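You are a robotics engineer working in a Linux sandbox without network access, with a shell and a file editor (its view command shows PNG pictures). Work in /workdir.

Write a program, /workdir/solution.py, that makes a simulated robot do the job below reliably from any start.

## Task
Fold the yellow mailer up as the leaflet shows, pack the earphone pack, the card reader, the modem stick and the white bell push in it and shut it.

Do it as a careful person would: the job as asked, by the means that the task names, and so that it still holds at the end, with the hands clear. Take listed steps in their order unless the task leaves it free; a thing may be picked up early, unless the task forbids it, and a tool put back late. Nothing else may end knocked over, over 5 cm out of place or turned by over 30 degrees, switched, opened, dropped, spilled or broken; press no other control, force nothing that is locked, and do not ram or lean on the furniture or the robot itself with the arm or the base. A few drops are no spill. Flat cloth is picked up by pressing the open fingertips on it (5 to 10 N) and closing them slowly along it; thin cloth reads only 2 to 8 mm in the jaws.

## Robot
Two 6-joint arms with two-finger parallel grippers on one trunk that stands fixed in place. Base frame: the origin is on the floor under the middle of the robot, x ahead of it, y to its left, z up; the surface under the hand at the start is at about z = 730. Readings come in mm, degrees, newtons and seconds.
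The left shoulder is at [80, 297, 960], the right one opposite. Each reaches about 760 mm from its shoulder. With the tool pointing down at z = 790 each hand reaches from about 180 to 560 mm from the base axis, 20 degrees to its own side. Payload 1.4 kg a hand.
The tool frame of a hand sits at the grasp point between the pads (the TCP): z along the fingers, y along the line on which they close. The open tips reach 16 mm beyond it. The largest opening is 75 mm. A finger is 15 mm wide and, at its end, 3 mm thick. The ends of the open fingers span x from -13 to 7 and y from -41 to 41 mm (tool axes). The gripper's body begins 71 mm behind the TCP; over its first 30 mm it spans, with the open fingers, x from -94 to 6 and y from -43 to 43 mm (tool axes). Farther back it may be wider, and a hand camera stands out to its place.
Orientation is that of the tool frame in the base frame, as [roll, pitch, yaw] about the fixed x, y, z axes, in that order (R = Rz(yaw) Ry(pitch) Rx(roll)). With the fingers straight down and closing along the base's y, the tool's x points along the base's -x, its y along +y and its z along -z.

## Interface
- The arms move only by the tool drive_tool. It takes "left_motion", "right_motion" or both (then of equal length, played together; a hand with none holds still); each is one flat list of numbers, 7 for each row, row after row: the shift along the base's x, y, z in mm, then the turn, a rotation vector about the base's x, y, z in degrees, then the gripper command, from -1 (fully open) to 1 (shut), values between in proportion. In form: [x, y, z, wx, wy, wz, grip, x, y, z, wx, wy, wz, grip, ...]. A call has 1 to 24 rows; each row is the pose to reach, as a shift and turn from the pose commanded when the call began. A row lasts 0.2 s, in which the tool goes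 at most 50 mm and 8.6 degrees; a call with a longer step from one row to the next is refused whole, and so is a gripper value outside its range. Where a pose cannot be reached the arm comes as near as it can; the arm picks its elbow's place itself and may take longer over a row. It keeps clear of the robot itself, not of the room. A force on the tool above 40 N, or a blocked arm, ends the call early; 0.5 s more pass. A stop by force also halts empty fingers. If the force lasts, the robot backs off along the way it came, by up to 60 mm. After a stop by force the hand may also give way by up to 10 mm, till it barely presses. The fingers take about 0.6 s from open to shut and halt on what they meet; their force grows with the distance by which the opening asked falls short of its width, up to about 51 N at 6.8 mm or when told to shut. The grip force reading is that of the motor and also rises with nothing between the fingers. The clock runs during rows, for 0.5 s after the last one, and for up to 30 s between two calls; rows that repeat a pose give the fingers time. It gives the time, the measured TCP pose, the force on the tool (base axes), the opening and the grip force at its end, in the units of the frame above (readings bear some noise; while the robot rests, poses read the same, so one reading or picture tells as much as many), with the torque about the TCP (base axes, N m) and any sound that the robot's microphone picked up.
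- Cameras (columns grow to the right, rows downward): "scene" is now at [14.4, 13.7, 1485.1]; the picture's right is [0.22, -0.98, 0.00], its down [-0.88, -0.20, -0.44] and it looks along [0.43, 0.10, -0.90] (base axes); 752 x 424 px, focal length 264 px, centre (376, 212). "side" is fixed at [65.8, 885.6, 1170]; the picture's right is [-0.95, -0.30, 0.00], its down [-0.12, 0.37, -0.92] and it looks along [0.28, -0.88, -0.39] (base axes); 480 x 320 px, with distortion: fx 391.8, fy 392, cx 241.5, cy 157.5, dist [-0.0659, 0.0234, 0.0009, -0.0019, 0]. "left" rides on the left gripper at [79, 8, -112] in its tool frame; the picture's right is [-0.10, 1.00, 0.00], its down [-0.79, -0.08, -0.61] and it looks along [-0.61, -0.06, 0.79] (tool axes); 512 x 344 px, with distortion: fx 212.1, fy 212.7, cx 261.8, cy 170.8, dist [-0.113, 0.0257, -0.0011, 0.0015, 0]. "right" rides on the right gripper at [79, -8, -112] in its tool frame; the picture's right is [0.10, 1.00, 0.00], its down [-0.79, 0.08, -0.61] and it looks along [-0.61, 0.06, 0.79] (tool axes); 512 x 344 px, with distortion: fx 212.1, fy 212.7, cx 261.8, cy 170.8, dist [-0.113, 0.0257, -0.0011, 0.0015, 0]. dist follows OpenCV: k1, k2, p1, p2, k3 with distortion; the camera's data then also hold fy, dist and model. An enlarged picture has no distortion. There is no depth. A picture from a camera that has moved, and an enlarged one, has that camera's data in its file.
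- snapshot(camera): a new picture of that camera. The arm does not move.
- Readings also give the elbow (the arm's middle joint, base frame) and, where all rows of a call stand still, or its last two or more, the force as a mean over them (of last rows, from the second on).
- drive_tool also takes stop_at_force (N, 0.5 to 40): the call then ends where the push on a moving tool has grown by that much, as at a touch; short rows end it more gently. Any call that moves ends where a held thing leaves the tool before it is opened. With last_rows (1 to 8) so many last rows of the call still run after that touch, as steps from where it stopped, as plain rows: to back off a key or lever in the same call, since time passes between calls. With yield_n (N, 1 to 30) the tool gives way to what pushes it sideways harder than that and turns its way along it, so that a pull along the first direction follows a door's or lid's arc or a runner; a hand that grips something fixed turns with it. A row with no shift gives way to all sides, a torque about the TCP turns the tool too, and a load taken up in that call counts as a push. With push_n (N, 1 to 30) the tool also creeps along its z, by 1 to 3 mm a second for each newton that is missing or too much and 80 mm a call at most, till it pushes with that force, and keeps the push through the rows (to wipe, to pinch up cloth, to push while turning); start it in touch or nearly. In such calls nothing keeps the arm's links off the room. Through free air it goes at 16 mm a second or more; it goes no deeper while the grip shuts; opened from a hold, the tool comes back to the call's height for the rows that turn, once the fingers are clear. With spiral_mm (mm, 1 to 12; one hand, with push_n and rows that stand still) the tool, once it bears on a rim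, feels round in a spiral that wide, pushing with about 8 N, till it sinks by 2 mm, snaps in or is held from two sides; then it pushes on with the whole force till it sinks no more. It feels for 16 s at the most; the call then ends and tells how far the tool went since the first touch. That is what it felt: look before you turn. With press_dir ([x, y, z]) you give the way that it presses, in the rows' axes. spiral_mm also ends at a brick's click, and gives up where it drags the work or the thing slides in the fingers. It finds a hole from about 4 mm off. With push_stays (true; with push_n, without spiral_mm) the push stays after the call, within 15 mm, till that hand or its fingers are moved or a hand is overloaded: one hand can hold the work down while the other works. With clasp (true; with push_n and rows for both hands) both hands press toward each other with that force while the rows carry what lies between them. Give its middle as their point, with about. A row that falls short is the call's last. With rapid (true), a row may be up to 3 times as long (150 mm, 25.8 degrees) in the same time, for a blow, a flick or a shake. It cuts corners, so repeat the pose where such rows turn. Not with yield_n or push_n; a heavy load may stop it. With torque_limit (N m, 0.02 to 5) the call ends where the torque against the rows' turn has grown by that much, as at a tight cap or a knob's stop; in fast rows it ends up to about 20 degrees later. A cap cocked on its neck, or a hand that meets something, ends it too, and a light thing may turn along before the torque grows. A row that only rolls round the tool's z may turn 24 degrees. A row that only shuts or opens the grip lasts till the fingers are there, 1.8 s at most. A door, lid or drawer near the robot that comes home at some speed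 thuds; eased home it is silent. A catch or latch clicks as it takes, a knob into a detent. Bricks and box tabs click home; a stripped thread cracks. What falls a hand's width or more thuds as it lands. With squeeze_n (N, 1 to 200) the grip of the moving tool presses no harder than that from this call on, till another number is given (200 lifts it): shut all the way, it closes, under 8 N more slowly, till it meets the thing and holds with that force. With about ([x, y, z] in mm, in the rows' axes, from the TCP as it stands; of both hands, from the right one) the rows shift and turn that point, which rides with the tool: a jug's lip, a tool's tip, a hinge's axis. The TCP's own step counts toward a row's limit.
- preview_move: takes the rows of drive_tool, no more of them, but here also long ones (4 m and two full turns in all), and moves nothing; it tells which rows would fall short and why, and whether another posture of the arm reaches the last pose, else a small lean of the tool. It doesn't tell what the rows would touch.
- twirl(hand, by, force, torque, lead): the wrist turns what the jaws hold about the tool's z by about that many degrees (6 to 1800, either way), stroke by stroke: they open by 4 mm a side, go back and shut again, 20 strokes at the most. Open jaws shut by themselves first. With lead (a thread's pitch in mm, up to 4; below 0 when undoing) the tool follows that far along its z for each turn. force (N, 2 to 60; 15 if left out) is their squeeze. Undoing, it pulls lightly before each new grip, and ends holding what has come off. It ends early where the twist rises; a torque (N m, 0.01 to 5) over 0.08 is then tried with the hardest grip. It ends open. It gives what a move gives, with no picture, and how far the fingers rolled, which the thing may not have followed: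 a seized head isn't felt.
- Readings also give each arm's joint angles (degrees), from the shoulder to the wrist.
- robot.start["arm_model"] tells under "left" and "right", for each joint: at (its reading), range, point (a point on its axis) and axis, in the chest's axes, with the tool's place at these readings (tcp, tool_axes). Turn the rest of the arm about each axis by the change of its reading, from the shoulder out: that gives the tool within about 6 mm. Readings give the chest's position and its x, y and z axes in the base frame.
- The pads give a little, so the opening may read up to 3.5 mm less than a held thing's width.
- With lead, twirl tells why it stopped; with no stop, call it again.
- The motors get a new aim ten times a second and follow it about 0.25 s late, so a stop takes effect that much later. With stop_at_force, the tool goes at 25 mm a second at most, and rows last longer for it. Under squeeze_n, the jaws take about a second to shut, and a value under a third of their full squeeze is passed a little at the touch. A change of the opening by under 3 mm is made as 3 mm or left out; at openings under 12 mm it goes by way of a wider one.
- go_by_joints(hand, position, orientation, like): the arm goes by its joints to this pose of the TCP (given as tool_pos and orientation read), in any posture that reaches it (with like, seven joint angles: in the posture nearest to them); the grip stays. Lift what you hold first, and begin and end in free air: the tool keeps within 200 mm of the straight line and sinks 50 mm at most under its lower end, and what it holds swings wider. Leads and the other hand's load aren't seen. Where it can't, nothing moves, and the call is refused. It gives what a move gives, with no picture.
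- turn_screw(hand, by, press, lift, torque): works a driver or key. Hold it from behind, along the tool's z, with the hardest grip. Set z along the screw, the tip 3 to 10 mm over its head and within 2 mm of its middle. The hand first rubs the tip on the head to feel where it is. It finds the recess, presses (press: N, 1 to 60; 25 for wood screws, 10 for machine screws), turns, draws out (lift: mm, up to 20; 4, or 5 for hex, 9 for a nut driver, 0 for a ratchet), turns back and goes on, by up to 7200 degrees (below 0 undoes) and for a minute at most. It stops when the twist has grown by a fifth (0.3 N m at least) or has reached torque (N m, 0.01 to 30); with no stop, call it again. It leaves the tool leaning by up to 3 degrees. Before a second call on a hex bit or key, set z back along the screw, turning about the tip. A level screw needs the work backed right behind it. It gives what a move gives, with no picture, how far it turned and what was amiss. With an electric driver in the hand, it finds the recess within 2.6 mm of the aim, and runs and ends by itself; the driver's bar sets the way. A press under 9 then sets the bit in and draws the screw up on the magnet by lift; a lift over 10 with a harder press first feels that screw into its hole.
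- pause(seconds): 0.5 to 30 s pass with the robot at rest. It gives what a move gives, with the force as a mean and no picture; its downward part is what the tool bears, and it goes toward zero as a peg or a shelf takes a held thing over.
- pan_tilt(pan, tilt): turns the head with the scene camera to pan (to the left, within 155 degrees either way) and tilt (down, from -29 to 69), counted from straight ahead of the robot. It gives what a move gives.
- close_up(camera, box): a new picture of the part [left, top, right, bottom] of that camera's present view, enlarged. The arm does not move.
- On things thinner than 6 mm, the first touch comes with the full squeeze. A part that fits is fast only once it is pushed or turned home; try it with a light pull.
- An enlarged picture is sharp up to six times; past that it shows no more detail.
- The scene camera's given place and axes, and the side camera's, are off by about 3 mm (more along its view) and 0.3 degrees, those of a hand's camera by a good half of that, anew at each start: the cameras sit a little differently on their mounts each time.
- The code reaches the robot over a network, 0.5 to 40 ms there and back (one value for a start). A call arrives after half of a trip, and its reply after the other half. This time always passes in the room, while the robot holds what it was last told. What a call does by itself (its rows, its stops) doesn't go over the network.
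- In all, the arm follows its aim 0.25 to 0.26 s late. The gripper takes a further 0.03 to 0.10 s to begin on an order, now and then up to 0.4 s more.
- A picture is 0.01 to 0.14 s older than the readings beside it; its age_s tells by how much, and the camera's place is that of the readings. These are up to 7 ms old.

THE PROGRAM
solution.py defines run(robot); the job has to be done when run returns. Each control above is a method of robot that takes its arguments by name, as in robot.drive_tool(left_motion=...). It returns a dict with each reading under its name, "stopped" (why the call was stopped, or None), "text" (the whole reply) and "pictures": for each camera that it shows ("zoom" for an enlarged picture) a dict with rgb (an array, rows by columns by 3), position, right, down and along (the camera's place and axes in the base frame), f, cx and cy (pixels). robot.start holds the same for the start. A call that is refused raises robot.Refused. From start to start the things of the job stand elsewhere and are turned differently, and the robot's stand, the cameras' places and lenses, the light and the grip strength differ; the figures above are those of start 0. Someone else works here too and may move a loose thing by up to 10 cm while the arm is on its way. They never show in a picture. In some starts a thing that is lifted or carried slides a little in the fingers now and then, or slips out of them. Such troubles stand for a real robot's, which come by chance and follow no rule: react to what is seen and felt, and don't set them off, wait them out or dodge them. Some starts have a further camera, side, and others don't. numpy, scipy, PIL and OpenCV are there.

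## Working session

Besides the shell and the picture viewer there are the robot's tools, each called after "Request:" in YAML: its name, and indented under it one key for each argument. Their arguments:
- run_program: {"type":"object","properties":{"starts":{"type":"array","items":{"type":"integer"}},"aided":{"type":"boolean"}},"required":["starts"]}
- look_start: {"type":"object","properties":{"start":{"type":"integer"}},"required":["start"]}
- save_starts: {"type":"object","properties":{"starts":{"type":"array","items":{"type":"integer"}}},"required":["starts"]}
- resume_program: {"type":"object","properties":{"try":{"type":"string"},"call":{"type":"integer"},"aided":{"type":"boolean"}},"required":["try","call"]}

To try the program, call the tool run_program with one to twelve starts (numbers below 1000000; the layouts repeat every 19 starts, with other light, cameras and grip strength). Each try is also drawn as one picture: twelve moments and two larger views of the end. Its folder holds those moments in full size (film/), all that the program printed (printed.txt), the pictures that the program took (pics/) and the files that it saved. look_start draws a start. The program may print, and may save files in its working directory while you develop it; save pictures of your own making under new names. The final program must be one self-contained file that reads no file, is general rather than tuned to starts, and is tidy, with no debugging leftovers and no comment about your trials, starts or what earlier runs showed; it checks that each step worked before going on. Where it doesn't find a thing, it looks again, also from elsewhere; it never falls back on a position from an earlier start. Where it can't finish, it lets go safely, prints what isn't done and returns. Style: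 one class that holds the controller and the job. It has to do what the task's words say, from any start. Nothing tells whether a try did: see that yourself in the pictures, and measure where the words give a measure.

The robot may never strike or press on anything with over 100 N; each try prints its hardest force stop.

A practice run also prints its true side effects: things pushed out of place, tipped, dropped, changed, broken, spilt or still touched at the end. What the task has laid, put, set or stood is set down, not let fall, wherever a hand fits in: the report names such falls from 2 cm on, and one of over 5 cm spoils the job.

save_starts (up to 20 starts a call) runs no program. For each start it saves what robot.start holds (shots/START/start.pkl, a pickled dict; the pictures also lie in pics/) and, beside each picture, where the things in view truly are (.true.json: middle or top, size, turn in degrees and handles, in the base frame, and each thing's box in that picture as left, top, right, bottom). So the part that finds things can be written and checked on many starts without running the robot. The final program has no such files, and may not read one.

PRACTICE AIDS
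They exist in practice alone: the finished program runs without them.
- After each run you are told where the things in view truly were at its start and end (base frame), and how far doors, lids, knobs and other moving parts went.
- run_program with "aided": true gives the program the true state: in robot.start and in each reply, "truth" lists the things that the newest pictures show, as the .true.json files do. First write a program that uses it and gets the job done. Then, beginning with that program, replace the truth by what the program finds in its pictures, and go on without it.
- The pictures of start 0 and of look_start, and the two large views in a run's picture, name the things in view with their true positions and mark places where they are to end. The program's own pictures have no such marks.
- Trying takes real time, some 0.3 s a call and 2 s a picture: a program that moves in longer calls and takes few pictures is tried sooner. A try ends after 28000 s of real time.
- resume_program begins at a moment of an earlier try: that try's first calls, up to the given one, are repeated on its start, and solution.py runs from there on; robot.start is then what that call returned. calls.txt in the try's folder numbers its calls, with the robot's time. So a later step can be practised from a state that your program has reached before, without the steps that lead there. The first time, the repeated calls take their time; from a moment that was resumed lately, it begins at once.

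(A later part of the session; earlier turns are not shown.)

Request:
run_program:
  starts: [300,301,302,303,304,305,306,307,308,309]

```text
start 300: the program ran to its end; ended at 724 s after 505 calls; force stops 0; side effects: none; picture: runs/090_start300/film.png
truly, at the start (base frame, mm): yellow mailer middle [385.0, -77.0, 731.0], turned -83.0 degrees; earphone pack middle [651.0, -327.0, 738.0], turned 88.0 degrees; yellow mailer inside top [389.0, -77.0, 733.0], turned -83.0 degrees; card reader middle [579.0, -275.0, 738.0], turned 69.0 degrees; modem stick middle [676.0, 110.0, 738.0], turned 34.0 degrees; white bell push middle [494.0, 168.0, 739.0], turned 43.0 degrees; yellow mailer right inner wall middle [408.0, -275.0, 731.0], turned to 0.0 degrees (shut 90.0, open 0.0); yellow mailer right front ear middle [308.0, -209.0, 731.0], turned to -0.0 degrees (shut 90.0, open 0.0); yellow mailer right wall top middle [404.0, -241.0, 731.0], turned to 0.0 degrees (shut 90.0, open 0.0); yellow mailer right outer wall middle [400.0, -206.0, 731.0], turned to 0.0 degrees (shut 90.0, open 0.0); yellow mailer left inner wall middle [362.0, 121.0, 731.0], turned to 0.0 degrees (shut 90.0, open 0.0)
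truly, at the end (base frame, mm): yellow mailer middle [409.0, -4.0, 731.0], turned -92.0 degrees; earphone pack middle [401.0, -49.0, 741.0], turned 91.0 degrees; yellow mailer inside top [413.0, -5.0, 733.0], turned -92.0 degrees; card reader middle [404.0, 32.0, 741.0], turned 87.0 degrees; modem stick middle [447.0, 35.0, 741.0], turned -93.0 degrees; white bell push middle [446.0, -49.0, 742.0], turned -91.0 degrees; yellow mailer right wall top middle [405.0, -100.0, 795.0], turned to 89.5 degrees (shut 90.0, open 0.0); yellow mailer right front ear middle [370.0, -98.0, 762.0], turned to 89.5 degrees (shut 90.0, open 0.0); yellow mailer right outer wall middle [405.0, -103.0, 763.0], turned to 89.6 degrees (shut 90.0, open 0.0); yellow mailer left wall top middle [413.0, 91.0, 795.0], turned to 88.3 degrees (shut 90.0, open 0.0); yellow mailer left front ear middle [378.0, 92.0, 762.0], turned to 89.5 degrees (shut 90.0, open 0.0); yellow mailer right inner wall middle [405.0, -96.0, 764.0], turned to 89.9 degrees (shut 90.0, open 0.0); yellow mailer right lid wing middle [406.0, -88.0, 769.0], turned to 97.7 degrees (shut 90.0, open 0.0); yellow mailer left outer wall middle [413.0, 94.0, 763.0], turned to 89.6 degrees (shut 90.0, open 0.0); yellow mailer right back ear middle [438.0, -101.0, 761.0], turned to 89.6 degrees (shut 90.0, open 0.0); yellow mailer left inner wall middle [413.0, 87.0, 764.0], turned to 91.0 degrees (shut 90.0, open 0.0)
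truly, parts that move: yellow mailer right inner wall turns from 90 (shut) to 0 (open) degrees: 0 at the start, 0 to 102.6 on the way, 89.9 at the end; yellow mailer right front ear turns from 90 (shut) to 0 (open) degrees: -0 at the start, -5.6 to 164.5 on the way, 89.5 at the end; yellow mailer right wall top turns from 90 (shut) to 0 (open) degrees: 0 at the start, -0.2 to 89.8 on the way, 89.5 at the end; yellow mailer right outer wall turns from 90 (shut) to 0 (open) degrees: 0 at the start, 0 to 90.6 on the way, 89.6 at the end; yellow mailer left inner wall turns from 90 (shut) to 0 (open) degrees: 0 at the start, 0 to 110.5 on the way, 91 at the end; yellow mailer right back ear turns from 90 (shut) to 0 (open) degrees: 0 at the start, -0.6 to 156 on the way, 89.6 at the end; yellow mailer front wall turns from 90 (shut) to 0 (open) degrees: 0 at the start, 0 to 137.5 on the way, 89.3 at the end; yellow mailer left wall top turns from 90 (shut) to 0 (open) degrees: 0 at the start, -0.2 to 89.5 on the way, 88.3 at the end
The mailer is folded, packed and shut.

start 301: the program ran to its end; ended at 685 s after 476 calls; force stops 0; side effects: none; picture: runs/090_start301/film.png
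truly, at the start (base frame, mm): yellow mailer middle [379.0, 16.0, 731.0], turned -122.0 degrees; earphone pack middle [562.0, -299.0, 738.0], turned -24.0 degrees; yellow mailer inside top [382.0, 14.0, 733.0], turned -122.0 degrees; card reader middle [449.0, -277.0, 738.0], turned -105.0 degrees; modem stick middle [435.0, 344.0, 738.0], turned -156.0 degrees; white bell push middle [458.0, 445.0, 739.0], turned 154.0 degrees; yellow mailer right back ear middle [392.0, -136.0, 731.0], turned to 0.0 degrees (shut 90.0, open 0.0); yellow mailer right outer wall middle [310.0, -94.0, 731.0], turned to 0.0 degrees (shut 90.0, open 0.0); yellow mailer right wall top middle [292.0, -124.0, 731.0], turned to 0.0 degrees (shut 90.0, open 0.0); yellow mailer right inner wall middle [274.0, -153.0, 731.0], turned to 0.0 degrees (shut 90.0, open 0.0); yellow mailer right lid wing middle [478.0, -175.0, 731.0], turned to 0.0 degrees (shut 90.0, open 0.0); yellow mailer back wall middle [458.0, -33.0, 731.0], turned to -0.0 degrees (shut 90.0, open 0.0); yellow mailer right front ear middle [236.0, -39.0, 731.0], turned to -0.0 degrees (shut 90.0, open 0.0); yellow mailer lid middle [536.0, -81.0, 731.0], turned to -0.0 degrees (shut 90.0, open 0.0); yellow mailer left front ear middle [365.0, 169.0, 731.0], turned to -0.0 degrees (shut 90.0, open 0.0); yellow mailer front wall middle [300.0, 65.0, 731.0], turned to 0.0 degrees (shut 90.0, open 0.0)
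truly, at the end (base frame, mm): yellow mailer middle [416.0, 10.0, 731.0], turned -89.0 degrees; earphone pack middle [410.0, -37.0, 741.0], turned 91.0 degrees; yellow mailer inside top [420.0, 10.0, 733.0], turned -89.0 degrees; card reader middle [410.0, 46.0, 741.0], turned -90.0 degrees; modem stick middle [453.0, 56.0, 741.0], turned 92.0 degrees; white bell push middle [455.0, -35.0, 742.0], turned 88.0 degrees; yellow mailer left wall top middle [414.0, 105.0, 795.0], turned to 88.8 degrees (shut 90.0, open 0.0); yellow mailer left front ear middle [380.0, 104.0, 762.0], turned to 89.5 degrees (shut 90.0, open 0.0); yellow mailer left outer wall middle [414.0, 108.0, 763.0], turned to 89.6 degrees (shut 90.0, open 0.0); yellow mailer left inner wall middle [414.0, 101.0, 764.0], turned to 90.5 degrees (shut 90.0, open 0.0); yellow mailer right wall top middle [418.0, -85.0, 795.0], turned to 89.0 degrees (shut 90.0, open 0.0); yellow mailer right front ear middle [383.0, -86.0, 762.0], turned to 89.5 degrees (shut 90.0, open 0.0); yellow mailer left lid wing middle [415.0, 95.0, 769.0], turned to 95.6 degrees (shut 90.0, open 0.0); yellow mailer right outer wall middle [418.0, -89.0, 763.0], turned to 89.6 degrees (shut 90.0, open 0.0); yellow mailer left back ear middle [448.0, 106.0, 761.0], turned to 89.6 degrees (shut 90.0, open 0.0); yellow mailer right inner wall middle [417.0, -82.0, 764.0], turned to 90.3 degrees (shut 90.0, open 0.0)
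truly, parts that move: yellow mailer right back ear turns from 90 (shut) to 0 (open) degrees: 0 at the start, -2.7 to 155 on the way, 89.5 at the end; yellow mailer right outer wall turns from 90 (shut) to 0 (open) degrees: 0 at the start, -0.1 to 90.5 on the way, 89.6 at the end; yellow mailer right wall top turns from 90 (shut) to 0 (open) degrees: 0 at the start, -0.2 to 89.2 on the way, 89 at the end; yellow mailer right inner wall turns from 90 (shut) to 0 (open) degrees: 0 at the start, 0 to 100.3 on the way, 90.3 at the end; yellow mailer right lid wing turns from 90 (shut) to 0 (open) degrees: 0 at the start, 0 to 161.1 on the way, 95 at the end; yellow mailer back wall turns from 90 (shut) to 0 (open) degrees: -0 at the start, -0 to 91.2 on the way, 91.2 at the end; yellow mailer right front ear turns from 90 (shut) to 0 (open) degrees: -0 at the start, -9.6 to 160.6 on the way, 89.5 at the end; yellow mailer lid turns from 90 (shut) to 0 (open) degrees: -0 at the start, -4.8 to 91 on the way, 91 at the end
The mailer is folded, packed and shut.

start 302: the program ran to its end; ended at 777 s after 538 calls; force stops 0; side effects: none; picture: runs/090_start302/film.png
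truly, at the start (base frame, mm): yellow mailer middle [308.0, -35.0, 731.0], turned -90.0 degrees; earphone pack middle [434.0, -368.0, 738.0], turned 27.0 degrees; yellow mailer inside top [312.0, -35.0, 733.0], turned -90.0 degrees; card reader middle [516.0, -239.0, 738.0], turned 56.0 degrees; modem stick middle [305.0, 356.0, 738.0], turned -66.0 degrees; white bell push middle [408.0, 220.0, 739.0], turned 103.0 degrees; yellow mailer left outer wall middle [309.0, 95.0, 731.0], turned to 0.0 degrees (shut 90.0, open 0.0); yellow mailer left front ear middle [217.0, 88.0, 731.0], turned to -0.0 degrees (shut 90.0, open 0.0); yellow mailer left wall top middle [309.0, 129.0, 731.0], turned to 0.0 degrees (shut 90.0, open 0.0); yellow mailer left inner wall middle [309.0, 164.0, 731.0], turned to 0.0 degrees (shut 90.0, open 0.0); yellow mailer right outer wall middle [307.0, -165.0, 731.0], turned to 0.0 degrees (shut 90.0, open 0.0); yellow mailer right wall top middle [307.0, -200.0, 731.0], turned to 0.0 degrees (shut 90.0, open 0.0); yellow mailer right front ear middle [216.0, -157.0, 731.0], turned to -0.0 degrees (shut 90.0, open 0.0); yellow mailer front wall middle [215.0, -35.0, 731.0], turned to 0.0 degrees (shut 90.0, open 0.0); yellow mailer right inner wall middle [307.0, -235.0, 731.0], turned to 0.0 degrees (shut 90.0, open 0.0); yellow mailer left back ear middle [400.0, 86.0, 731.0], turned to 0.0 degrees (shut 90.0, open 0.0)
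truly, at the end (base frame, mm): yellow mailer middle [410.0, 5.0, 731.0], turned -91.0 degrees; earphone pack middle [405.0, -38.0, 741.0], turned 92.0 degrees; yellow mailer inside top [414.0, 4.0, 733.0], turned -91.0 degrees; card reader middle [407.0, 43.0, 741.0], turned 89.0 degrees; modem stick middle [449.0, 49.0, 741.0], turned -91.0 degrees; white bell push middle [452.0, -39.0, 742.0], turned 88.0 degrees; yellow mailer left wall top middle [411.0, 100.0, 795.0], turned to 88.9 degrees (shut 90.0, open 0.0); yellow mailer left front ear middle [376.0, 100.0, 762.0], turned to 89.5 degrees (shut 90.0, open 0.0); yellow mailer right wall top middle [409.0, -91.0, 795.0], turned to 87.6 degrees (shut 90.0, open 0.0); yellow mailer right front ear middle [375.0, -90.0, 762.0], turned to 89.5 degrees (shut 90.0, open 0.0); yellow mailer left outer wall middle [411.0, 103.0, 763.0], turned to 89.6 degrees (shut 90.0, open 0.0); yellow mailer right outer wall middle [409.0, -94.0, 763.0], turned to 89.6 degrees (shut 90.0, open 0.0); yellow mailer left inner wall middle [411.0, 96.0, 764.0], turned to 90.5 degrees (shut 90.0, open 0.0); yellow mailer right inner wall middle [409.0, -87.0, 764.0], turned to 91.8 degrees (shut 90.0, open 0.0); yellow mailer left lid wing middle [411.0, 89.0, 769.0], turned to 95.5 degrees (shut 90.0, open 0.0); yellow mailer right lid wing middle [409.0, -80.0, 769.0], turned to 95.2 degrees (shut 90.0, open 0.0)
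truly, parts that move: yellow mailer left outer wall turns from 90 (shut) to 0 (open) degrees: 0 at the start, -0.4 to 90.6 on the way, 89.6 at the end; yellow mailer left front ear turns from 90 (shut) to 0 (open) degrees: -0 at the start, -7.7 to 157.2 on the way, 89.5 at the end; yellow mailer left wall top turns from 90 (shut) to 0 (open) degrees: 0 at the start, -0.2 to 90.5 on the way, 88.9 at the end; yellow mailer left inner wall turns from 90 (shut) to 0 (open) degrees: 0 at the start, 0 to 110.6 on the way, 90.5 at the end; yellow mailer right outer wall turns from 90 (shut) to 0 (open) degrees: 0 at the start, -0.2 to 90.6 on the way, 89.6 at the end; yellow mailer right wall top turns from 90 (shut) to 0 (open) degrees: 0 at the start, -0.2 to 87.7 on the way, 87.6 at the end; yellow mailer right front ear turns from 90 (shut) to 0 (open) degrees: -0 at the start, -7.7 to 160.6 on the way, 89.5 at the end; yellow mailer front wall turns from 90 (shut) to 0 (open) degrees: 0 at the start, 0 to 138.5 on the way, 89.3 at the end
setting the card reader aside: the fingers closed beside the card reader
starting the walls: left hand out of reach, approached as far as the arm can in row 9 (row 9: the arm would meet the robot's body; short by 4.0 mm and 0.0 degrees)
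starting the walls: the edge slipped off the finger
The mailer is folded, packed and shut.

start 303: the program ran to its end; ended at 737 s after 501 calls; force stops 0; side effects: none; picture: runs/090_start303/film.png
truly, at the start (base frame, mm): yellow mailer middle [261.0, -26.0, 731.0], turned -103.0 degrees; earphone pack middle [531.0, -455.0, 738.0], turned -124.0 degrees; yellow mailer inside top [265.0, -26.0, 733.0], turned -103.0 degrees; card reader middle [540.0, -300.0, 738.0], turned 71.0 degrees; modem stick middle [444.0, 311.0, 738.0], turned 130.0 degrees; white bell push middle [278.0, 375.0, 739.0], turned -13.0 degrees; yellow mailer right back ear middle [323.0, -165.0, 731.0], turned to 0.0 degrees (shut 90.0, open 0.0); yellow mailer left inner wall middle [305.0, 169.0, 731.0], turned to 0.0 degrees (shut 90.0, open 0.0); yellow mailer left wall top middle [298.0, 135.0, 731.0], turned to 0.0 degrees (shut 90.0, open 0.0); yellow mailer left back ear middle [378.0, 73.0, 731.0], turned to 0.0 degrees (shut 90.0, open 0.0); yellow mailer left outer wall middle [290.0, 101.0, 731.0], turned to 0.0 degrees (shut 90.0, open 0.0); yellow mailer right lid wing middle [417.0, -175.0, 731.0], turned to 0.0 degrees (shut 90.0, open 0.0); yellow mailer right wall top middle [224.0, -186.0, 731.0], turned to 0.0 degrees (shut 90.0, open 0.0); yellow mailer right inner wall middle [216.0, -220.0, 731.0], turned to 0.0 degrees (shut 90.0, open 0.0); yellow mailer right outer wall middle [232.0, -152.0, 731.0], turned to 0.0 degrees (shut 90.0, open 0.0); yellow mailer left lid wing middle [466.0, 40.0, 731.0], turned to 0.0 degrees (shut 90.0, open 0.0)
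truly, at the end (base frame, mm): yellow mailer middle [510.0, -208.0, 732.0], turned -124.0 degrees; earphone pack middle [531.0, -455.0, 738.0], turned -124.0 degrees; yellow mailer inside top [513.0, -210.0, 733.0], turned -124.0 degrees; card reader middle [486.0, -413.0, 738.0], turned 114.0 degrees; modem stick middle [516.0, 346.0, 738.0], turned 90.0 degrees; white bell push middle [278.0, 375.0, 739.0], turned -13.0 degrees; yellow mailer right inner wall middle [400.0, -374.0, 732.0], turned to 0.5 degrees (shut 90.0, open 0.0); yellow mailer right wall top middle [419.0, -346.0, 732.0], turned to 0.5 degrees (shut 90.0, open 0.0); yellow mailer right front ear middle [415.0, -262.0, 770.0], turned to 84.3 degrees (shut 90.0, open 0.0); yellow mailer right outer wall middle [438.0, -317.0, 732.0], turned to -0.0 degrees (shut 90.0, open 0.0); yellow mailer right lid wing middle [540.0, -361.0, 846.0], turned to 1.2 degrees (shut 90.0, open 0.0); yellow mailer right back ear middle [498.0, -314.0, 770.0], turned to 90.8 degrees (shut 90.0, open 0.0); yellow mailer front wall middle [448.0, -167.0, 760.0], turned to 65.6 degrees (shut 90.0, open 0.0); yellow mailer lid middle [601.0, -269.0, 844.0], turned to -0.1 degrees (shut 90.0, open 0.0); yellow mailer back wall middle [571.0, -249.0, 761.0], turned to 66.8 degrees (shut 90.0, open 0.0); yellow mailer tuck flap middle [630.0, -288.0, 925.0], turned to -0.1 degrees (shut 90.0, open 0.0)
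truly, parts that move: yellow mailer right back ear turns from 90 (shut) to 0 (open) degrees: 0 at the start, -3.2 to 155.4 on the way, 90.8 at the end; yellow mailer left inner wall turns from 90 (shut) to 0 (open) degrees: 0 at the start, 0 to 110.1 on the way, 59.9 at the end; yellow mailer left wall top turns from 90 (shut) to 0 (open) degrees: 0 at the start, -0.2 to 89.3 on the way, 45.9 at the end; yellow mailer left back ear turns from 90 (shut) to 0 (open) degrees: 0 at the start, -1.1 to 150.2 on the way, 87.1 at the end; yellow mailer left outer wall turns from 90 (shut) to 0 (open) degrees: 0 at the start, -0.3 to 90.5 on the way, 50.7 at the end; yellow mailer right lid wing turns from 90 (shut) to 0 (open) degrees: 0 at the start, 0 to 1.6 on the way, 1.2 at the end; yellow mailer right wall top turns from 90 (shut) to 0 (open) degrees: 0 at the start, -0.2 to 0.8 on the way, 0.5 at the end; yellow mailer right inner wall turns from 90 (shut) to 0 (open) degrees: 0 at the start, 0 to 0.6 on the way, 0.5 at the end
rolling the side walls: the left side wall is not between the jaws
placing the box: left hand out of reach, approached as far as the arm can in row 14 (row 14: joint 5 at its end (1 is at the shoulder); short by 27.0 mm and 14.0 degrees)
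  return _methods._mean(a, axis=axis, dtype=dtype,
  ret = ret.dtype.type(ret / rcount)
placing the box: the fingers closed beside the card
placing the box: the fingers closed beside the card
rolling the side walls: placing the box did not work
placing the box: the fingers closed beside the card
placing the box: the fingers closed beside the card
placing the box: the fingers closed beside the card
rolling the side walls: placing the box did not work
placing the box: the fingers closed beside the card
placing the box: the fingers closed beside the card
placing the box: the fingers closed beside the card
rolling the side walls: placing the box did not work
placing the box: the fingers closed beside the card
placing the box: the fingers closed beside the card
placing the box: the fingers closed beside the card
rolling the side walls: placing the box did not work
Stopped: rolling the side walls did not work. Not done: the side walls, packing, shutting the lid.

start 304: the program ran to its end; ended at 792 s after 534 calls; force stops 0; side effects: none; picture: runs/090_start304/film.png
truly, at the start (base frame, mm): yellow mailer middle [350.0, 101.0, 731.0], turned -114.0 degrees; earphone pack middle [523.0, -226.0, 738.0], turned -79.0 degrees; yellow mailer inside top [354.0, 100.0, 733.0], turned -114.0 degrees; card reader middle [410.0, -378.0, 738.0], turned -115.0 degrees; modem stick middle [354.0, 401.0, 738.0], turned -94.0 degrees; white bell push middle [247.0, 320.0, 739.0], turned 32.0 degrees; yellow mailer front wall middle [266.0, 139.0, 731.0], turned to 0.0 degrees (shut 90.0, open 0.0); yellow mailer left front ear middle [317.0, 251.0, 731.0], turned to -0.0 degrees (shut 90.0, open 0.0); yellow mailer left outer wall middle [403.0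, 220.0, 731.0], turned to 0.0 degrees (shut 90.0, open 0.0); yellow mailer right front ear middle [217.0, 27.0, 731.0], turned to -0.0 degrees (shut 90.0, open 0.0); yellow mailer left wall top middle [418.0, 252.0, 731.0], turned to 0.0 degrees (shut 90.0, open 0.0); yellow mailer back wall middle [435.0, 63.0, 731.0], turned to -0.0 degrees (shut 90.0, open 0.0); yellow mailer right outer wall middle [297.0, -17.0, 731.0], turned to 0.0 degrees (shut 90.0, open 0.0); yellow mailer left inner wall middle [432.0, 283.0, 731.0], turned to 0.0 degrees (shut 90.0, open 0.0); yellow mailer left back ear middle [484.0, 176.0, 731.0], turned to 0.0 degrees (shut 90.0, open 0.0); yellow mailer right wall top middle [283.0, -49.0, 731.0], turned to 0.0 degrees (shut 90.0, open 0.0)
truly, at the end (base frame, mm): yellow mailer middle [421.0, 7.0, 731.0], turned -90.0 degrees; earphone pack middle [415.0, -28.0, 741.0], turned -90.0 degrees; yellow mailer inside top [425.0, 7.0, 733.0], turned -90.0 degrees; card reader middle [414.0, 40.0, 741.0], turned -91.0 degrees; modem stick middle [458.0, 54.0, 741.0], turned 95.0 degrees; white bell push middle [464.0, -41.0, 742.0], turned -93.0 degrees; yellow mailer left wall top middle [421.0, 102.0, 795.0], turned to 87.9 degrees (shut 90.0, open 0.0); yellow mailer left front ear middle [387.0, 102.0, 762.0], turned to 89.5 degrees (shut 90.0, open 0.0); yellow mailer left outer wall middle [421.0, 106.0, 763.0], turned to 89.6 degrees (shut 90.0, open 0.0); yellow mailer right wall top middle [421.0, -88.0, 795.0], turned to 89.8 degrees (shut 90.0, open 0.0); yellow mailer right front ear middle [386.0, -88.0, 762.0], turned to 89.5 degrees (shut 90.0, open 0.0); yellow mailer left inner wall middle [421.0, 99.0, 764.0], turned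 to 91.5 degrees (shut 90.0, open 0.0); yellow mailer left lid wing middle [421.0, 92.0, 769.0], turned to 95.5 degrees (shut 90.0, open 0.0); yellow mailer right outer wall middle [421.0, -91.0, 763.0], turned to 89.6 degrees (shut 90.0, open 0.0); yellow mailer left back ear middle [455.0, 102.0, 761.0], turned to 89.6 degrees (shut 90.0, open 0.0); yellow mailer right inner wall middle [421.0, -84.0, 764.0], turned to 89.5 degrees (shut 90.0, open 0.0)
truly, parts that move: yellow mailer front wall turns from 90 (shut) to 0 (open) degrees: 0 at the start, -0.3 to 136.9 on the way, 89.2 at the end; yellow mailer left front ear turns from 90 (shut) to 0 (open) degrees: -0 at the start, -4.4 to 160.2 on the way, 89.5 at the end; yellow mailer left outer wall turns from 90 (shut) to 0 (open) degrees: 0 at the start, -0.3 to 91.5 on the way, 89.6 at the end; yellow mailer right front ear turns from 90 (shut) to 0 (open) degrees: -0 at the start, -4.4 to 162.4 on the way, 89.5 at the end; yellow mailer left wall top turns from 90 (shut) to 0 (open) degrees: 0 at the start, -0.2 to 89.3 on the way, 87.9 at the end; yellow mailer back wall turns from 90 (shut) to 0 (open) degrees: -0 at the start, -0 to 91.2 on the way, 91.2 at the end; yellow mailer right outer wall turns from 90 (shut) to 0 (open) degrees: 0 at the start, 0 to 90.5 on the way, 89.6 at the end; yellow mailer left inner wall turns from 90 (shut) to 0 (open) degrees: 0 at the start, 0 to 110.6 on the way, 91.5 at the end
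starting the walls: the edge slipped off the finger
starting the walls: the edge slipped off the finger
The mailer is folded, packed and shut.

start 305: the program ran to its end; ended at 746 s after 512 calls; force stops 0; side effects: none; picture: runs/090_start305/film.png
truly, at the start (base frame, mm): yellow mailer middle [362.0, -62.0, 731.0], turned -83.0 degrees; earphone pack middle [345.0, -421.0, 738.0], turned -170.0 degrees; yellow mailer inside top [366.0, -62.0, 733.0], turned -83.0 degrees; card reader middle [473.0, -358.0, 738.0], turned 61.0 degrees; modem stick middle [595.0, 179.0, 738.0], turned 110.0 degrees; white bell push middle [476.0, 193.0, 739.0], turned -128.0 degrees; yellow mailer right front ear middle [285.0, -195.0, 731.0], turned to -0.0 degrees (shut 90.0, open 0.0); yellow mailer right wall top middle [381.0, -226.0, 731.0], turned to 0.0 degrees (shut 90.0, open 0.0); yellow mailer right outer wall middle [377.0, -191.0, 731.0], turned to 0.0 degrees (shut 90.0, open 0.0); yellow mailer right inner wall middle [385.0, -260.0, 731.0], turned to 0.0 degrees (shut 90.0, open 0.0); yellow mailer right back ear middle [467.0, -173.0, 731.0], turned to 0.0 degrees (shut 90.0, open 0.0); yellow mailer front wall middle [270.0, -73.0, 731.0], turned to 0.0 degrees (shut 90.0, open 0.0); yellow mailer back wall middle [454.0, -51.0, 731.0], turned to -0.0 degrees (shut 90.0, open 0.0); yellow mailer right lid wing middle [559.0, -150.0, 731.0], turned to 0.0 degrees (shut 90.0, open 0.0); yellow mailer left front ear middle [256.0, 48.0, 731.0], turned to -0.0 degrees (shut 90.0, open 0.0); yellow mailer lid middle [545.0, -41.0, 731.0], turned to -0.0 degrees (shut 90.0, open 0.0)
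truly, at the end (base frame, mm): yellow mailer middle [407.0, 2.0, 731.0], turned -90.0 degrees; earphone pack middle [400.0, -30.0, 741.0], turned -90.0 degrees; yellow mailer inside top [411.0, 2.0, 733.0], turned -90.0 degrees; card reader middle [403.0, 38.0, 741.0], turned 89.0 degrees; modem stick middle [446.0, 47.0, 741.0], turned 91.0 degrees; white bell push middle [446.0, -44.0, 742.0], turned 89.0 degrees; yellow mailer left wall top middle [407.0, 98.0, 795.0], turned to 88.8 degrees (shut 90.0, open 0.0); yellow mailer left front ear middle [373.0, 98.0, 762.0], turned to 89.5 degrees (shut 90.0, open 0.0); yellow mailer right wall top middle [406.0, -93.0, 795.0], turned to 88.1 degrees (shut 90.0, open 0.0); yellow mailer left outer wall middle [407.0, 101.0, 763.0], turned to 89.6 degrees (shut 90.0, open 0.0); yellow mailer right front ear middle [371.0, -92.0, 762.0], turned to 89.5 degrees (shut 90.0, open 0.0); yellow mailer left inner wall middle [407.0, 94.0, 764.0], turned to 90.6 degrees (shut 90.0, open 0.0); yellow mailer right outer wall middle [406.0, -96.0, 763.0], turned to 89.6 degrees (shut 90.0, open 0.0); yellow mailer left lid wing middle [408.0, 87.0, 769.0], turned to 95.6 degrees (shut 90.0, open 0.0); yellow mailer right inner wall middle [406.0, -89.0, 764.0], turned to 91.2 degrees (shut 90.0, open 0.0); yellow mailer left back ear middle [441.0, 97.0, 761.0], turned to 89.6 degrees (shut 90.0, open 0.0)
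truly, parts that move: yellow mailer right front ear turns from 90 (shut) to 0 (open) degrees: -0 at the start, -6.2 to 162.2 on the way, 89.5 at the end; yellow mailer right wall top turns from 90 (shut) to 0 (open) degrees: 0 at the start, -0.2 to 89.3 on the way, 88.1 at the end; yellow mailer right outer wall turns from 90 (shut) to 0 (open) degrees: 0 at the start, -0.1 to 90.6 on the way, 89.6 at the end; yellow mailer right inner wall turns from 90 (shut) to 0 (open) degrees: 0 at the start, 0 to 111.4 on the way, 91.2 at the end; yellow mailer right back ear turns from 90 (shut) to 0 (open) degrees: 0 at the start, -1 to 159.3 on the way, 89.5 at the end; yellow mailer front wall turns from 90 (shut) to 0 (open) degrees: 0 at the start, 0 to 137.8 on the way, 89.2 at the end; yellow mailer back wall turns from 90 (shut) to 0 (open) degrees: -0 at the start, -0 to 91.2 on the way, 91.2 at the end; yellow mailer right lid wing turns from 90 (shut) to 0 (open) degrees: 0 at the start, 0 to 162.2 on the way, 95.6 at the end
The mailer is folded, packed and shut.

start 306: the program ran to its end; ended at 693 s after 473 calls; force stops 0; side effects: none; picture: runs/090_start306/film.png
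truly, at the start (base frame, mm): yellow mailer middle [393.0, -27.0, 731.0], turned -77.0 degrees; earphone pack middle [358.0, -360.0, 738.0], turned 102.0 degrees; yellow mailer inside top [397.0, -26.0, 733.0], turned -77.0 degrees; card reader middle [565.0, -293.0, 738.0], turned -111.0 degrees; modem stick middle [506.0, 327.0, 738.0], turned 56.0 degrees; white bell push middle [399.0, 404.0, 739.0], turned 138.0 degrees; yellow mailer left outer wall middle [364.0, 100.0, 731.0], turned to 0.0 degrees (shut 90.0, open 0.0); yellow mailer left wall top middle [356.0, 134.0, 731.0], turned to 0.0 degrees (shut 90.0, open 0.0); yellow mailer left front ear middle [276.0, 72.0, 731.0], turned to -0.0 degrees (shut 90.0, open 0.0); yellow mailer left inner wall middle [348.0, 167.0, 731.0], turned to 0.0 degrees (shut 90.0, open 0.0); yellow mailer left back ear middle [455.0, 113.0, 731.0], turned to 0.0 degrees (shut 90.0, open 0.0); yellow mailer right front ear middle [331.0, -167.0, 731.0], turned to -0.0 degrees (shut 90.0, open 0.0); yellow mailer front wall middle [302.0, -48.0, 731.0], turned to 0.0 degrees (shut 90.0, open 0.0); yellow mailer right outer wall middle [422.0, -154.0, 731.0], turned to 0.0 degrees (shut 90.0, open 0.0); yellow mailer back wall middle [483.0, -6.0, 731.0], turned to -0.0 degrees (shut 90.0, open 0.0); yellow mailer right wall top middle [429.0, -188.0, 731.0], turned to 0.0 degrees (shut 90.0, open 0.0)
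truly, at the end (base frame, mm): yellow mailer middle [405.0, -10.0, 731.0], turned -89.0 degrees; earphone pack middle [398.0, -45.0, 741.0], turned -89.0 degrees; yellow mailer inside top [409.0, -10.0, 733.0], turned -89.0 degrees; card reader middle [397.0, 29.0, 741.0], turned -89.0 degrees; modem stick middle [445.0, 28.0, 741.0], turned -89.0 degrees; white bell push middle [446.0, -56.0, 742.0], turned 92.0 degrees; yellow mailer right wall top middle [407.0, -105.0, 795.0], turned to 87.2 degrees (shut 90.0, open 0.0); yellow mailer right front ear middle [373.0, -106.0, 762.0], turned to 89.5 degrees (shut 90.0, open 0.0); yellow mailer right outer wall middle [407.0, -109.0, 763.0], turned to 89.6 degrees (shut 90.0, open 0.0); yellow mailer left wall top middle [403.0, 85.0, 795.0], turned to 88.7 degrees (shut 90.0, open 0.0); yellow mailer right inner wall middle [407.0, -101.0, 764.0], turned to 92.2 degrees (shut 90.0, open 0.0); yellow mailer left front ear middle [368.0, 84.0, 762.0], turned to 89.5 degrees (shut 90.0, open 0.0); yellow mailer right lid wing middle [407.0, -95.0, 769.0], turned to 95.4 degrees (shut 90.0, open 0.0); yellow mailer left outer wall middle [403.0, 88.0, 763.0], turned to 89.6 degrees (shut 90.0, open 0.0); yellow mailer left inner wall middle [403.0, 81.0, 764.0], turned to 90.6 degrees (shut 90.0, open 0.0); yellow mailer right back ear middle [440.0, -104.0, 761.0], turned to 89.6 degrees (shut 90.0, open 0.0)
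truly, parts that move: yellow mailer left outer wall turns from 90 (shut) to 0 (open) degrees: 0 at the start, -0.5 to 90.6 on the way, 89.6 at the end; yellow mailer left wall top turns from 90 (shut) to 0 (open) degrees: 0 at the start, -0.2 to 90.4 on the way, 88.7 at the end; yellow mailer left front ear turns from 90 (shut) to 0 (open) degrees: -0 at the start, -8.4 to 158.1 on the way, 89.5 at the end; yellow mailer left inner wall turns from 90 (shut) to 0 (open) degrees: 0 at the start, 0 to 112 on the way, 90.6 at the end; yellow mailer left back ear turns from 90 (shut) to 0 (open) degrees: 0 at the start, -0.4 to 151.9 on the way, 89.6 at the end; yellow mailer right front ear turns from 90 (shut) to 0 (open) degrees: -0 at the start, -8.4 to 160.4 on the way, 89.5 at the end; yellow mailer front wall turns from 90 (shut) to 0 (open) degrees: 0 at the start, 0 to 138.9 on the way, 89.2 at the end; yellow mailer right outer wall turns from 90 (shut) to 0 (open) degrees: 0 at the start, -0.2 to 91 on the way, 89.6 at the end
rolling the side walls: the left side wall is not between the jaws
The mailer is folded, packed and shut.

start 307: the program ran to its end; ended at 833 s after 574 calls; force stops 0; side effects: none; picture: runs/090_start307/film.png
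truly, at the start (base frame, mm): yellow mailer middle [341.0, 69.0, 731.0], turned -76.0 degrees; earphone pack middle [355.0, -269.0, 738.0], turned 170.0 degrees; yellow mailer inside top [345.0, 70.0, 733.0], turned -76.0 degrees; card reader middle [558.0, -220.0, 738.0], turned 94.0 degrees; modem stick middle [464.0, 338.0, 738.0], turned 138.0 degrees; white bell push middle [566.0, 408.0, 739.0], turned -34.0 degrees; yellow mailer right front ear middle [282.0, -72.0, 731.0], turned to -0.0 degrees (shut 90.0, open 0.0); yellow mailer right outer wall middle [373.0, -57.0, 731.0], turned to 0.0 degrees (shut 90.0, open 0.0); yellow mailer front wall middle [251.0, 46.0, 731.0], turned to 0.0 degrees (shut 90.0, open 0.0); yellow mailer right wall top middle [381.0, -91.0, 731.0], turned to 0.0 degrees (shut 90.0, open 0.0); yellow mailer right inner wall middle [390.0, -124.0, 731.0], turned to 0.0 degrees (shut 90.0, open 0.0); yellow mailer right back ear middle [460.0, -27.0, 731.0], turned to 0.0 degrees (shut 90.0, open 0.0); yellow mailer back wall middle [431.0, 92.0, 731.0], turned to -0.0 degrees (shut 90.0, open 0.0); yellow mailer left front ear middle [222.0, 165.0, 731.0], turned to -0.0 degrees (shut 90.0, open 0.0); yellow mailer left inner wall middle [292.0, 262.0, 731.0], turned to 0.0 degrees (shut 90.0, open 0.0); yellow mailer left outer wall middle [309.0, 195.0, 731.0], turned to 0.0 degrees (shut 90.0, open 0.0)
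truly, at the end (base frame, mm): yellow mailer middle [412.0, 5.0, 731.0], turned -89.0 degrees; earphone pack middle [408.0, -29.0, 741.0], turned -89.0 degrees; yellow mailer inside top [416.0, 5.0, 733.0], turned -89.0 degrees; card reader middle [408.0, 39.0, 741.0], turned 91.0 degrees; modem stick middle [451.0, 53.0, 741.0], turned 95.0 degrees; white bell push middle [456.0, -43.0, 742.0], turned -92.0 degrees; yellow mailer left wall top middle [411.0, 100.0, 795.0], turned to 89.0 degrees (shut 90.0, open 0.0); yellow mailer right wall top middle [413.0, -90.0, 795.0], turned to 88.8 degrees (shut 90.0, open 0.0); yellow mailer left front ear middle [377.0, 99.0, 762.0], turned to 89.5 degrees (shut 90.0, open 0.0); yellow mailer right front ear middle [379.0, -91.0, 762.0], turned to 89.5 degrees (shut 90.0, open 0.0); yellow mailer left outer wall middle [411.0, 103.0, 763.0], turned to 89.6 degrees (shut 90.0, open 0.0); yellow mailer right outer wall middle [413.0, -94.0, 763.0], turned to 89.6 degrees (shut 90.0, open 0.0); yellow mailer left inner wall middle [411.0, 96.0, 764.0], turned to 90.3 degrees (shut 90.0, open 0.0); yellow mailer right inner wall middle [413.0, -87.0, 764.0], turned to 90.6 degrees (shut 90.0, open 0.0); yellow mailer left lid wing middle [411.0, 90.0, 769.0], turned to 95.3 degrees (shut 90.0, open 0.0); yellow mailer right lid wing middle [413.0, -80.0, 769.0], turned to 94.5 degrees (shut 90.0, open 0.0)
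truly, parts that move: yellow mailer right front ear turns from 90 (shut) to 0 (open) degrees: -0 at the start, -6.6 to 162.2 on the way, 89.5 at the end; yellow mailer right outer wall turns from 90 (shut) to 0 (open) degrees: 0 at the start, -0.2 to 90.6 on the way, 89.6 at the end; yellow mailer front wall turns from 90 (shut) to 0 (open) degrees: 0 at the start, 0 to 138 on the way, 89.2 at the end; yellow mailer right wall top turns from 90 (shut) to 0 (open) degrees: 0 at the start, -0.2 to 90.3 on the way, 88.8 at the end; yellow mailer right inner wall turns from 90 (shut) to 0 (open) degrees: 0 at the start, 0 to 110.9 on the way, 90.6 at the end; yellow mailer right back ear turns from 90 (shut) to 0 (open) degrees: 0 at the start, -1.3 to 158.8 on the way, 89.5 at the end; yellow mailer back wall turns from 90 (shut) to 0 (open) degrees: -0 at the start, -0 to 91.2 on the way, 91.2 at the end; yellow mailer left front ear turns from 90 (shut) to 0 (open) degrees: -0 at the start, -6.6 to 158 on the way, 89.5 at the end
starting the walls: right hand out of reach, approached as far as the arm can in row 9 (row 9: the arm would meet the robot's body; short by 4.0 mm and 0.0 degrees)
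starting the walls: the edge slipped off the finger
packing the card reader: stopped in row 4 (right hand): the held thing left the tool; the commanded pose is now the measured one
The mailer is folded, packed and shut.

start 308: the program ran to its end; ended at 836 s after 642 calls; force stops 0; side effects: none; picture: runs/090_start308/film.png
truly, at the start (base frame, mm): yellow mailer middle [409.0, -74.0, 731.0], turned -95.0 degrees; earphone pack middle [264.0, -315.0, 738.0], turned -105.0 degrees; yellow mailer inside top [413.0, -74.0, 733.0], turned -95.0 degrees; card reader middle [438.0, -457.0, 738.0], turned -132.0 degrees; modem stick middle [370.0, 271.0, 738.0], turned -105.0 degrees; white bell push middle [521.0, 169.0, 739.0], turned 97.0 degrees; yellow mailer left front ear middle [328.0, 56.0, 731.0], turned to -0.0 degrees (shut 90.0, open 0.0); yellow mailer front wall middle [317.0, -66.0, 731.0], turned to 0.0 degrees (shut 90.0, open 0.0); yellow mailer right front ear middle [308.0, -188.0, 731.0], turned to -0.0 degrees (shut 90.0, open 0.0); yellow mailer left outer wall middle [420.0, 56.0, 731.0], turned to 0.0 degrees (shut 90.0, open 0.0); yellow mailer left wall top middle [423.0, 91.0, 731.0], turned to 0.0 degrees (shut 90.0, open 0.0); yellow mailer right outer wall middle [399.0, -203.0, 731.0], turned to 0.0 degrees (shut 90.0, open 0.0); yellow mailer left inner wall middle [425.0, 125.0, 731.0], turned to 0.0 degrees (shut 90.0, open 0.0); yellow mailer right wall top middle [396.0, -238.0, 731.0], turned to 0.0 degrees (shut 90.0, open 0.0); yellow mailer right inner wall middle [393.0, -272.0, 731.0], turned to 0.0 degrees (shut 90.0, open 0.0); yellow mailer left back ear middle [511.0, 41.0, 731.0],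 turned to 0.0 degrees (shut 90.0, open 0.0)
truly, at the end (base frame, mm): yellow mailer middle [411.0, -3.0, 731.0], turned -91.0 degrees; earphone pack middle [418.0, -27.0, 741.0], turned -91.0 degrees; yellow mailer inside top [415.0, -3.0, 733.0], turned -91.0 degrees; card reader middle [404.0, 33.0, 741.0], turned -91.0 degrees; modem stick middle [449.0, 43.0, 741.0], turned -93.0 degrees; white bell push middle [454.0, -46.0, 742.0], turned 89.0 degrees; yellow mailer right wall top middle [410.0, -98.0, 795.0], turned to 89.5 degrees (shut 90.0, open 0.0); yellow mailer right front ear middle [376.0, -98.0, 762.0], turned to 89.5 degrees (shut 90.0, open 0.0); yellow mailer left wall top middle [412.0, 92.0, 795.0], turned to 89.2 degrees (shut 90.0, open 0.0); yellow mailer right outer wall middle [410.0, -101.0, 763.0], turned to 89.6 degrees (shut 90.0, open 0.0); yellow mailer left front ear middle [377.0, 93.0, 762.0], turned to 89.5 degrees (shut 90.0, open 0.0); yellow mailer right inner wall middle [410.0, -94.0, 764.0], turned to 89.9 degrees (shut 90.0, open 0.0); yellow mailer left outer wall middle [412.0, 96.0, 763.0], turned to 89.6 degrees (shut 90.0, open 0.0); yellow mailer right lid wing middle [411.0, -88.0, 769.0], turned to 95.8 degrees (shut 90.0, open 0.0); yellow mailer left inner wall middle [412.0, 88.0, 764.0], turned to 90.2 degrees (shut 90.0, open 0.0); yellow mailer right back ear middle [444.0, -98.0, 761.0], turned to 89.6 degrees (shut 90.0, open 0.0)
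truly, parts that move: yellow mailer left front ear turns from 90 (shut) to 0 (open) degrees: -0 at the start, -7.8 to 157.5 on the way, 89.5 at the end; yellow mailer front wall turns from 90 (shut) to 0 (open) degrees: 0 at the start, -0.2 to 138.6 on the way, 89.2 at the end; yellow mailer right front ear turns from 90 (shut) to 0 (open) degrees: -0 at the start, -7.8 to 162.6 on the way, 89.5 at the end; yellow mailer left outer wall turns from 90 (shut) to 0 (open) degrees: 0 at the start, -0.4 to 90.6 on the way, 89.6 at the end; yellow mailer left wall top turns from 90 (shut) to 0 (open) degrees: 0 at the start, -0.3 to 90.6 on the way, 89.2 at the end; yellow mailer right outer wall turns from 90 (shut) to 0 (open) degrees: 0 at the start, -0.1 to 90.5 on the way, 89.6 at the end; yellow mailer left inner wall turns from 90 (shut) to 0 (open) degrees: 0 at the start, -0.1 to 107.4 on the way, 90.2 at the end; yellow mailer right wall top turns from 90 (shut) to 0 (open) degrees: 0 at the start, -0.2 to 89.6 on the way, 89.5 at the end
starting the walls: the edge slipped off the finger
starting the walls: the edge slipped off the finger
packing the earphone pack: stopped in row 4 (right hand): the held thing left the tool; the commanded pose is now the measured one
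The mailer is folded, packed and shut.

start 309: the program ran to its end; ended at 862 s after 607 calls; force stops 0; side effects: none; picture: runs/090_start309/film.png
truly, at the start (base frame, mm): yellow mailer middle [239.0, -113.0, 731.0], turned -128.0 degrees; earphone pack middle [518.0, -387.0, 738.0], turned 145.0 degrees; yellow mailer inside top [242.0, -115.0, 733.0], turned -128.0 degrees; card reader middle [185.0, -451.0, 738.0], turned 27.0 degrees; modem stick middle [391.0, 305.0, 738.0], turned -120.0 degrees; white bell push middle [287.0, 239.0, 739.0], turned -66.0 degrees; yellow mailer left front ear middle [243.0, 40.0, 731.0], turned to -0.0 degrees (shut 90.0, open 0.0); yellow mailer left outer wall middle [320.0, -11.0, 731.0], turned to 0.0 degrees (shut 90.0, open 0.0); yellow mailer left wall top middle [341.0, 17.0, 731.0], turned to 0.0 degrees (shut 90.0, open 0.0); yellow mailer left inner wall middle [362.0, 43.0, 731.0], turned to 0.0 degrees (shut 90.0, open 0.0); yellow mailer front wall middle [166.0, -56.0, 731.0], turned to 0.0 degrees (shut 90.0, open 0.0); yellow mailer left back ear middle [387.0, -74.0, 731.0], turned to 0.0 degrees (shut 90.0, open 0.0); yellow mailer back wall middle [312.0, -171.0, 731.0], turned to -0.0 degrees (shut 90.0, open 0.0); yellow mailer left lid wing middle [453.0, -141.0, 731.0], turned to 0.0 degrees (shut 90.0, open 0.0); yellow mailer right lid wing middle [317.0, -314.0, 731.0], turned to 0.0 degrees (shut 90.0, open 0.0); yellow mailer right outer wall middle [159.0, -215.0, 731.0], turned to 0.0 degrees (shut 90.0, open 0.0)
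truly, at the end (base frame, mm): yellow mailer middle [415.0, 7.0, 731.0], turned -90.0 degrees; earphone pack middle [407.0, -32.0, 741.0], turned -90.0 degrees; yellow mailer inside top [419.0, 7.0, 733.0], turned -90.0 degrees; card reader middle [410.0, 41.0, 741.0], turned 88.0 degrees; modem stick middle [453.0, 57.0, 741.0], turned 101.0 degrees; white bell push middle [454.0, -34.0, 742.0], turned -90.0 degrees; yellow mailer left wall top middle [415.0, 102.0, 795.0], turned to 88.4 degrees (shut 90.0, open 0.0); yellow mailer left front ear middle [381.0, 102.0, 762.0], turned to 89.5 degrees (shut 90.0, open 0.0); yellow mailer right wall top middle [415.0, -88.0, 795.0], turned to 89.4 degrees (shut 90.0, open 0.0); yellow mailer right front ear middle [380.0, -88.0, 762.0], turned to 89.5 degrees (shut 90.0, open 0.0); yellow mailer left outer wall middle [415.0, 106.0, 763.0], turned to 89.6 degrees (shut 90.0, open 0.0); yellow mailer right outer wall middle [415.0, -91.0, 763.0], turned to 89.6 degrees (shut 90.0, open 0.0); yellow mailer left inner wall middle [415.0, 99.0, 764.0], turned to 90.9 degrees (shut 90.0, open 0.0); yellow mailer left lid wing middle [415.0, 92.0, 769.0], turned to 94.9 degrees (shut 90.0, open 0.0); yellow mailer right inner wall middle [415.0, -84.0, 764.0], turned to 89.9 degrees (shut 90.0, open 0.0); yellow mailer right lid wing middle [415.0, -77.0, 769.0], turned to 95.7 degrees (shut 90.0, open 0.0)
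truly, parts that move: yellow mailer left front ear turns from 90 (shut) to 0 (open) degrees: -0 at the start, -6.1 to 158 on the way, 89.5 at the end; yellow mailer left outer wall turns from 90 (shut) to 0 (open) degrees: 0 at the start, -0.3 to 90.5 on the way, 89.6 at the end; yellow mailer left wall top turns from 90 (shut) to 0 (open) degrees: 0 at the start, -0.2 to 89.7 on the way, 88.4 at the end; yellow mailer left inner wall turns from 90 (shut) to 0 (open) degrees: 0 at the start, 0 to 108 on the way, 90.9 at the end; yellow mailer front wall turns from 90 (shut) to 0 (open) degrees: 0 at the start, -0.2 to 137.7 on the way, 89.2 at the end; yellow mailer left back ear turns from 90 (shut) to 0 (open) degrees: 0 at the start, -0.3 to 149.4 on the way, 89.6 at the end; yellow mailer back wall turns from 90 (shut) to 0 (open) degrees: -0 at the start, -0 to 91.2 on the way, 91.2 at the end; yellow mailer left lid wing turns from 90 (shut) to 0 (open) degrees: 0 at the start, -0.2 to 161.2 on the way, 94.9 at the end
starting the walls: the edge slipped off the finger
starting the walls: the edge slipped off the finger
The mailer is folded, packed and shut.
```

```bash
cd /workdir; ls runs/090_start303/pics | grep -v json | tail -70 | tr '\n' ' '; echo; sed -n 1,3p runs/090_start303/calls.txt | cut -c1-300; grep -n -iE "close_up|go_by|stop" runs/090_start303/calls.txt | sed -n 20,70p | cut -c1-140
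```

```text
053_right.png 054_zoom.png 055_zoom.png 056_scene.png 062_left.png 079_zoom.png 080_zoom.png 081_zoom.png 082_scene.png 088_right.png 110_zoom.png 111_zoom.png 129_zoom.png 146_zoom.png 161_zoom.png 206_zoom.png 227_zoom.png 248_zoom.png 285_zoom.png 322_zoom.png 349_zoom.png 350_zoom.png 360_zoom.png 361_zoom.png 362_zoom.png 374_zoom.png 375_zoom.png 376_zoom.png 387_zoom.png 388_zoom.png 389_zoom.png 396_zoom.png 397_zoom.png 398_zoom.png 410_zoom.png 411_zoom.png 412_zoom.png 423_zoom.png 424_zoom.png 425_zoom.png 437_zoom.png 438_zoom.png 439_zoom.png 445_zoom.png 446_zoom.png 447_zoom.png 459_zoom.png 460_zoom.png 461_zoom.png 473_zoom.png 474_zoom.png 475_zoom.png 486_zoom.png 487_zoom.png 488_zoom.png 495_zoom.png 496_zoom.png 497_zoom.png 508_zoom.png 509_zoom.png 510_zoom.png 522_zoom.png 523_zoom.png 524_zoom.png 536_zoom.png 537_zoom.png 538_zoom.png 544_zoom.png 545_zoom.png 546_zoom.png 
1 1.6 s drive_tool
2 2.3 s go_by_joints
3 3.0 s go_by_joints
128:128 125.2 s close_up
139:139 142.3 s go_by_joints
140:140 143.0 s go_by_joints
141:141 143.0 s close_up
179:179 215.1 s close_up
197:197 248.1 s close_up
216:216 278.1 s close_up
250:250 332.3 s close_up
284:284 386.4 s close_up
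309:309 436.1 s close_up
310:310 437.1 s close_up
317:317 449.5 s go_by_joints
318:318 450.4 s go_by_joints
319:319 450.4 s close_up
320:320 451.1 s close_up
321:321 451.8 s close_up
332:332 472.8 s close_up
333:333 473.5 s close_up
334:334 474.2 s close_up
345:345 494.4 s close_up
346:346 495.1 s close_up
347:347 495.8 s close_up
353:353 502.9 s close_up
354:354 503.6 s close_up
355:355 504.3 s close_up
366:366 525.0 s close_up
367:367 525.8 s close_up
368:368 526.5 s close_up
379:379 546.9 s close_up
380:380 547.6 s close_up
381:381 548.3 s close_up
392:392 568.8 s close_up
393:393 569.5 s close_up
394:394 570.2 s close_up
400:400 577.4 s close_up
401:401 578.1 s close_up
402:402 578.8 s close_up
413:413 599.6 s close_up
414:414 600.3 s close_up
415:415 601.0 s close_up
426:426 621.4 s close_up
427:427 622.1 s close_up
428:428 622.8 s close_up
439:439 643.6 s close_up
440:440 644.3 s close_up
441:441 645.1 s close_up
447:447 652.3 s close_up
448:448 653.0 s close_up
449:449 653.7 s close_up
460:460 674.7 s close_up
461:461 675.4 s close_up
```

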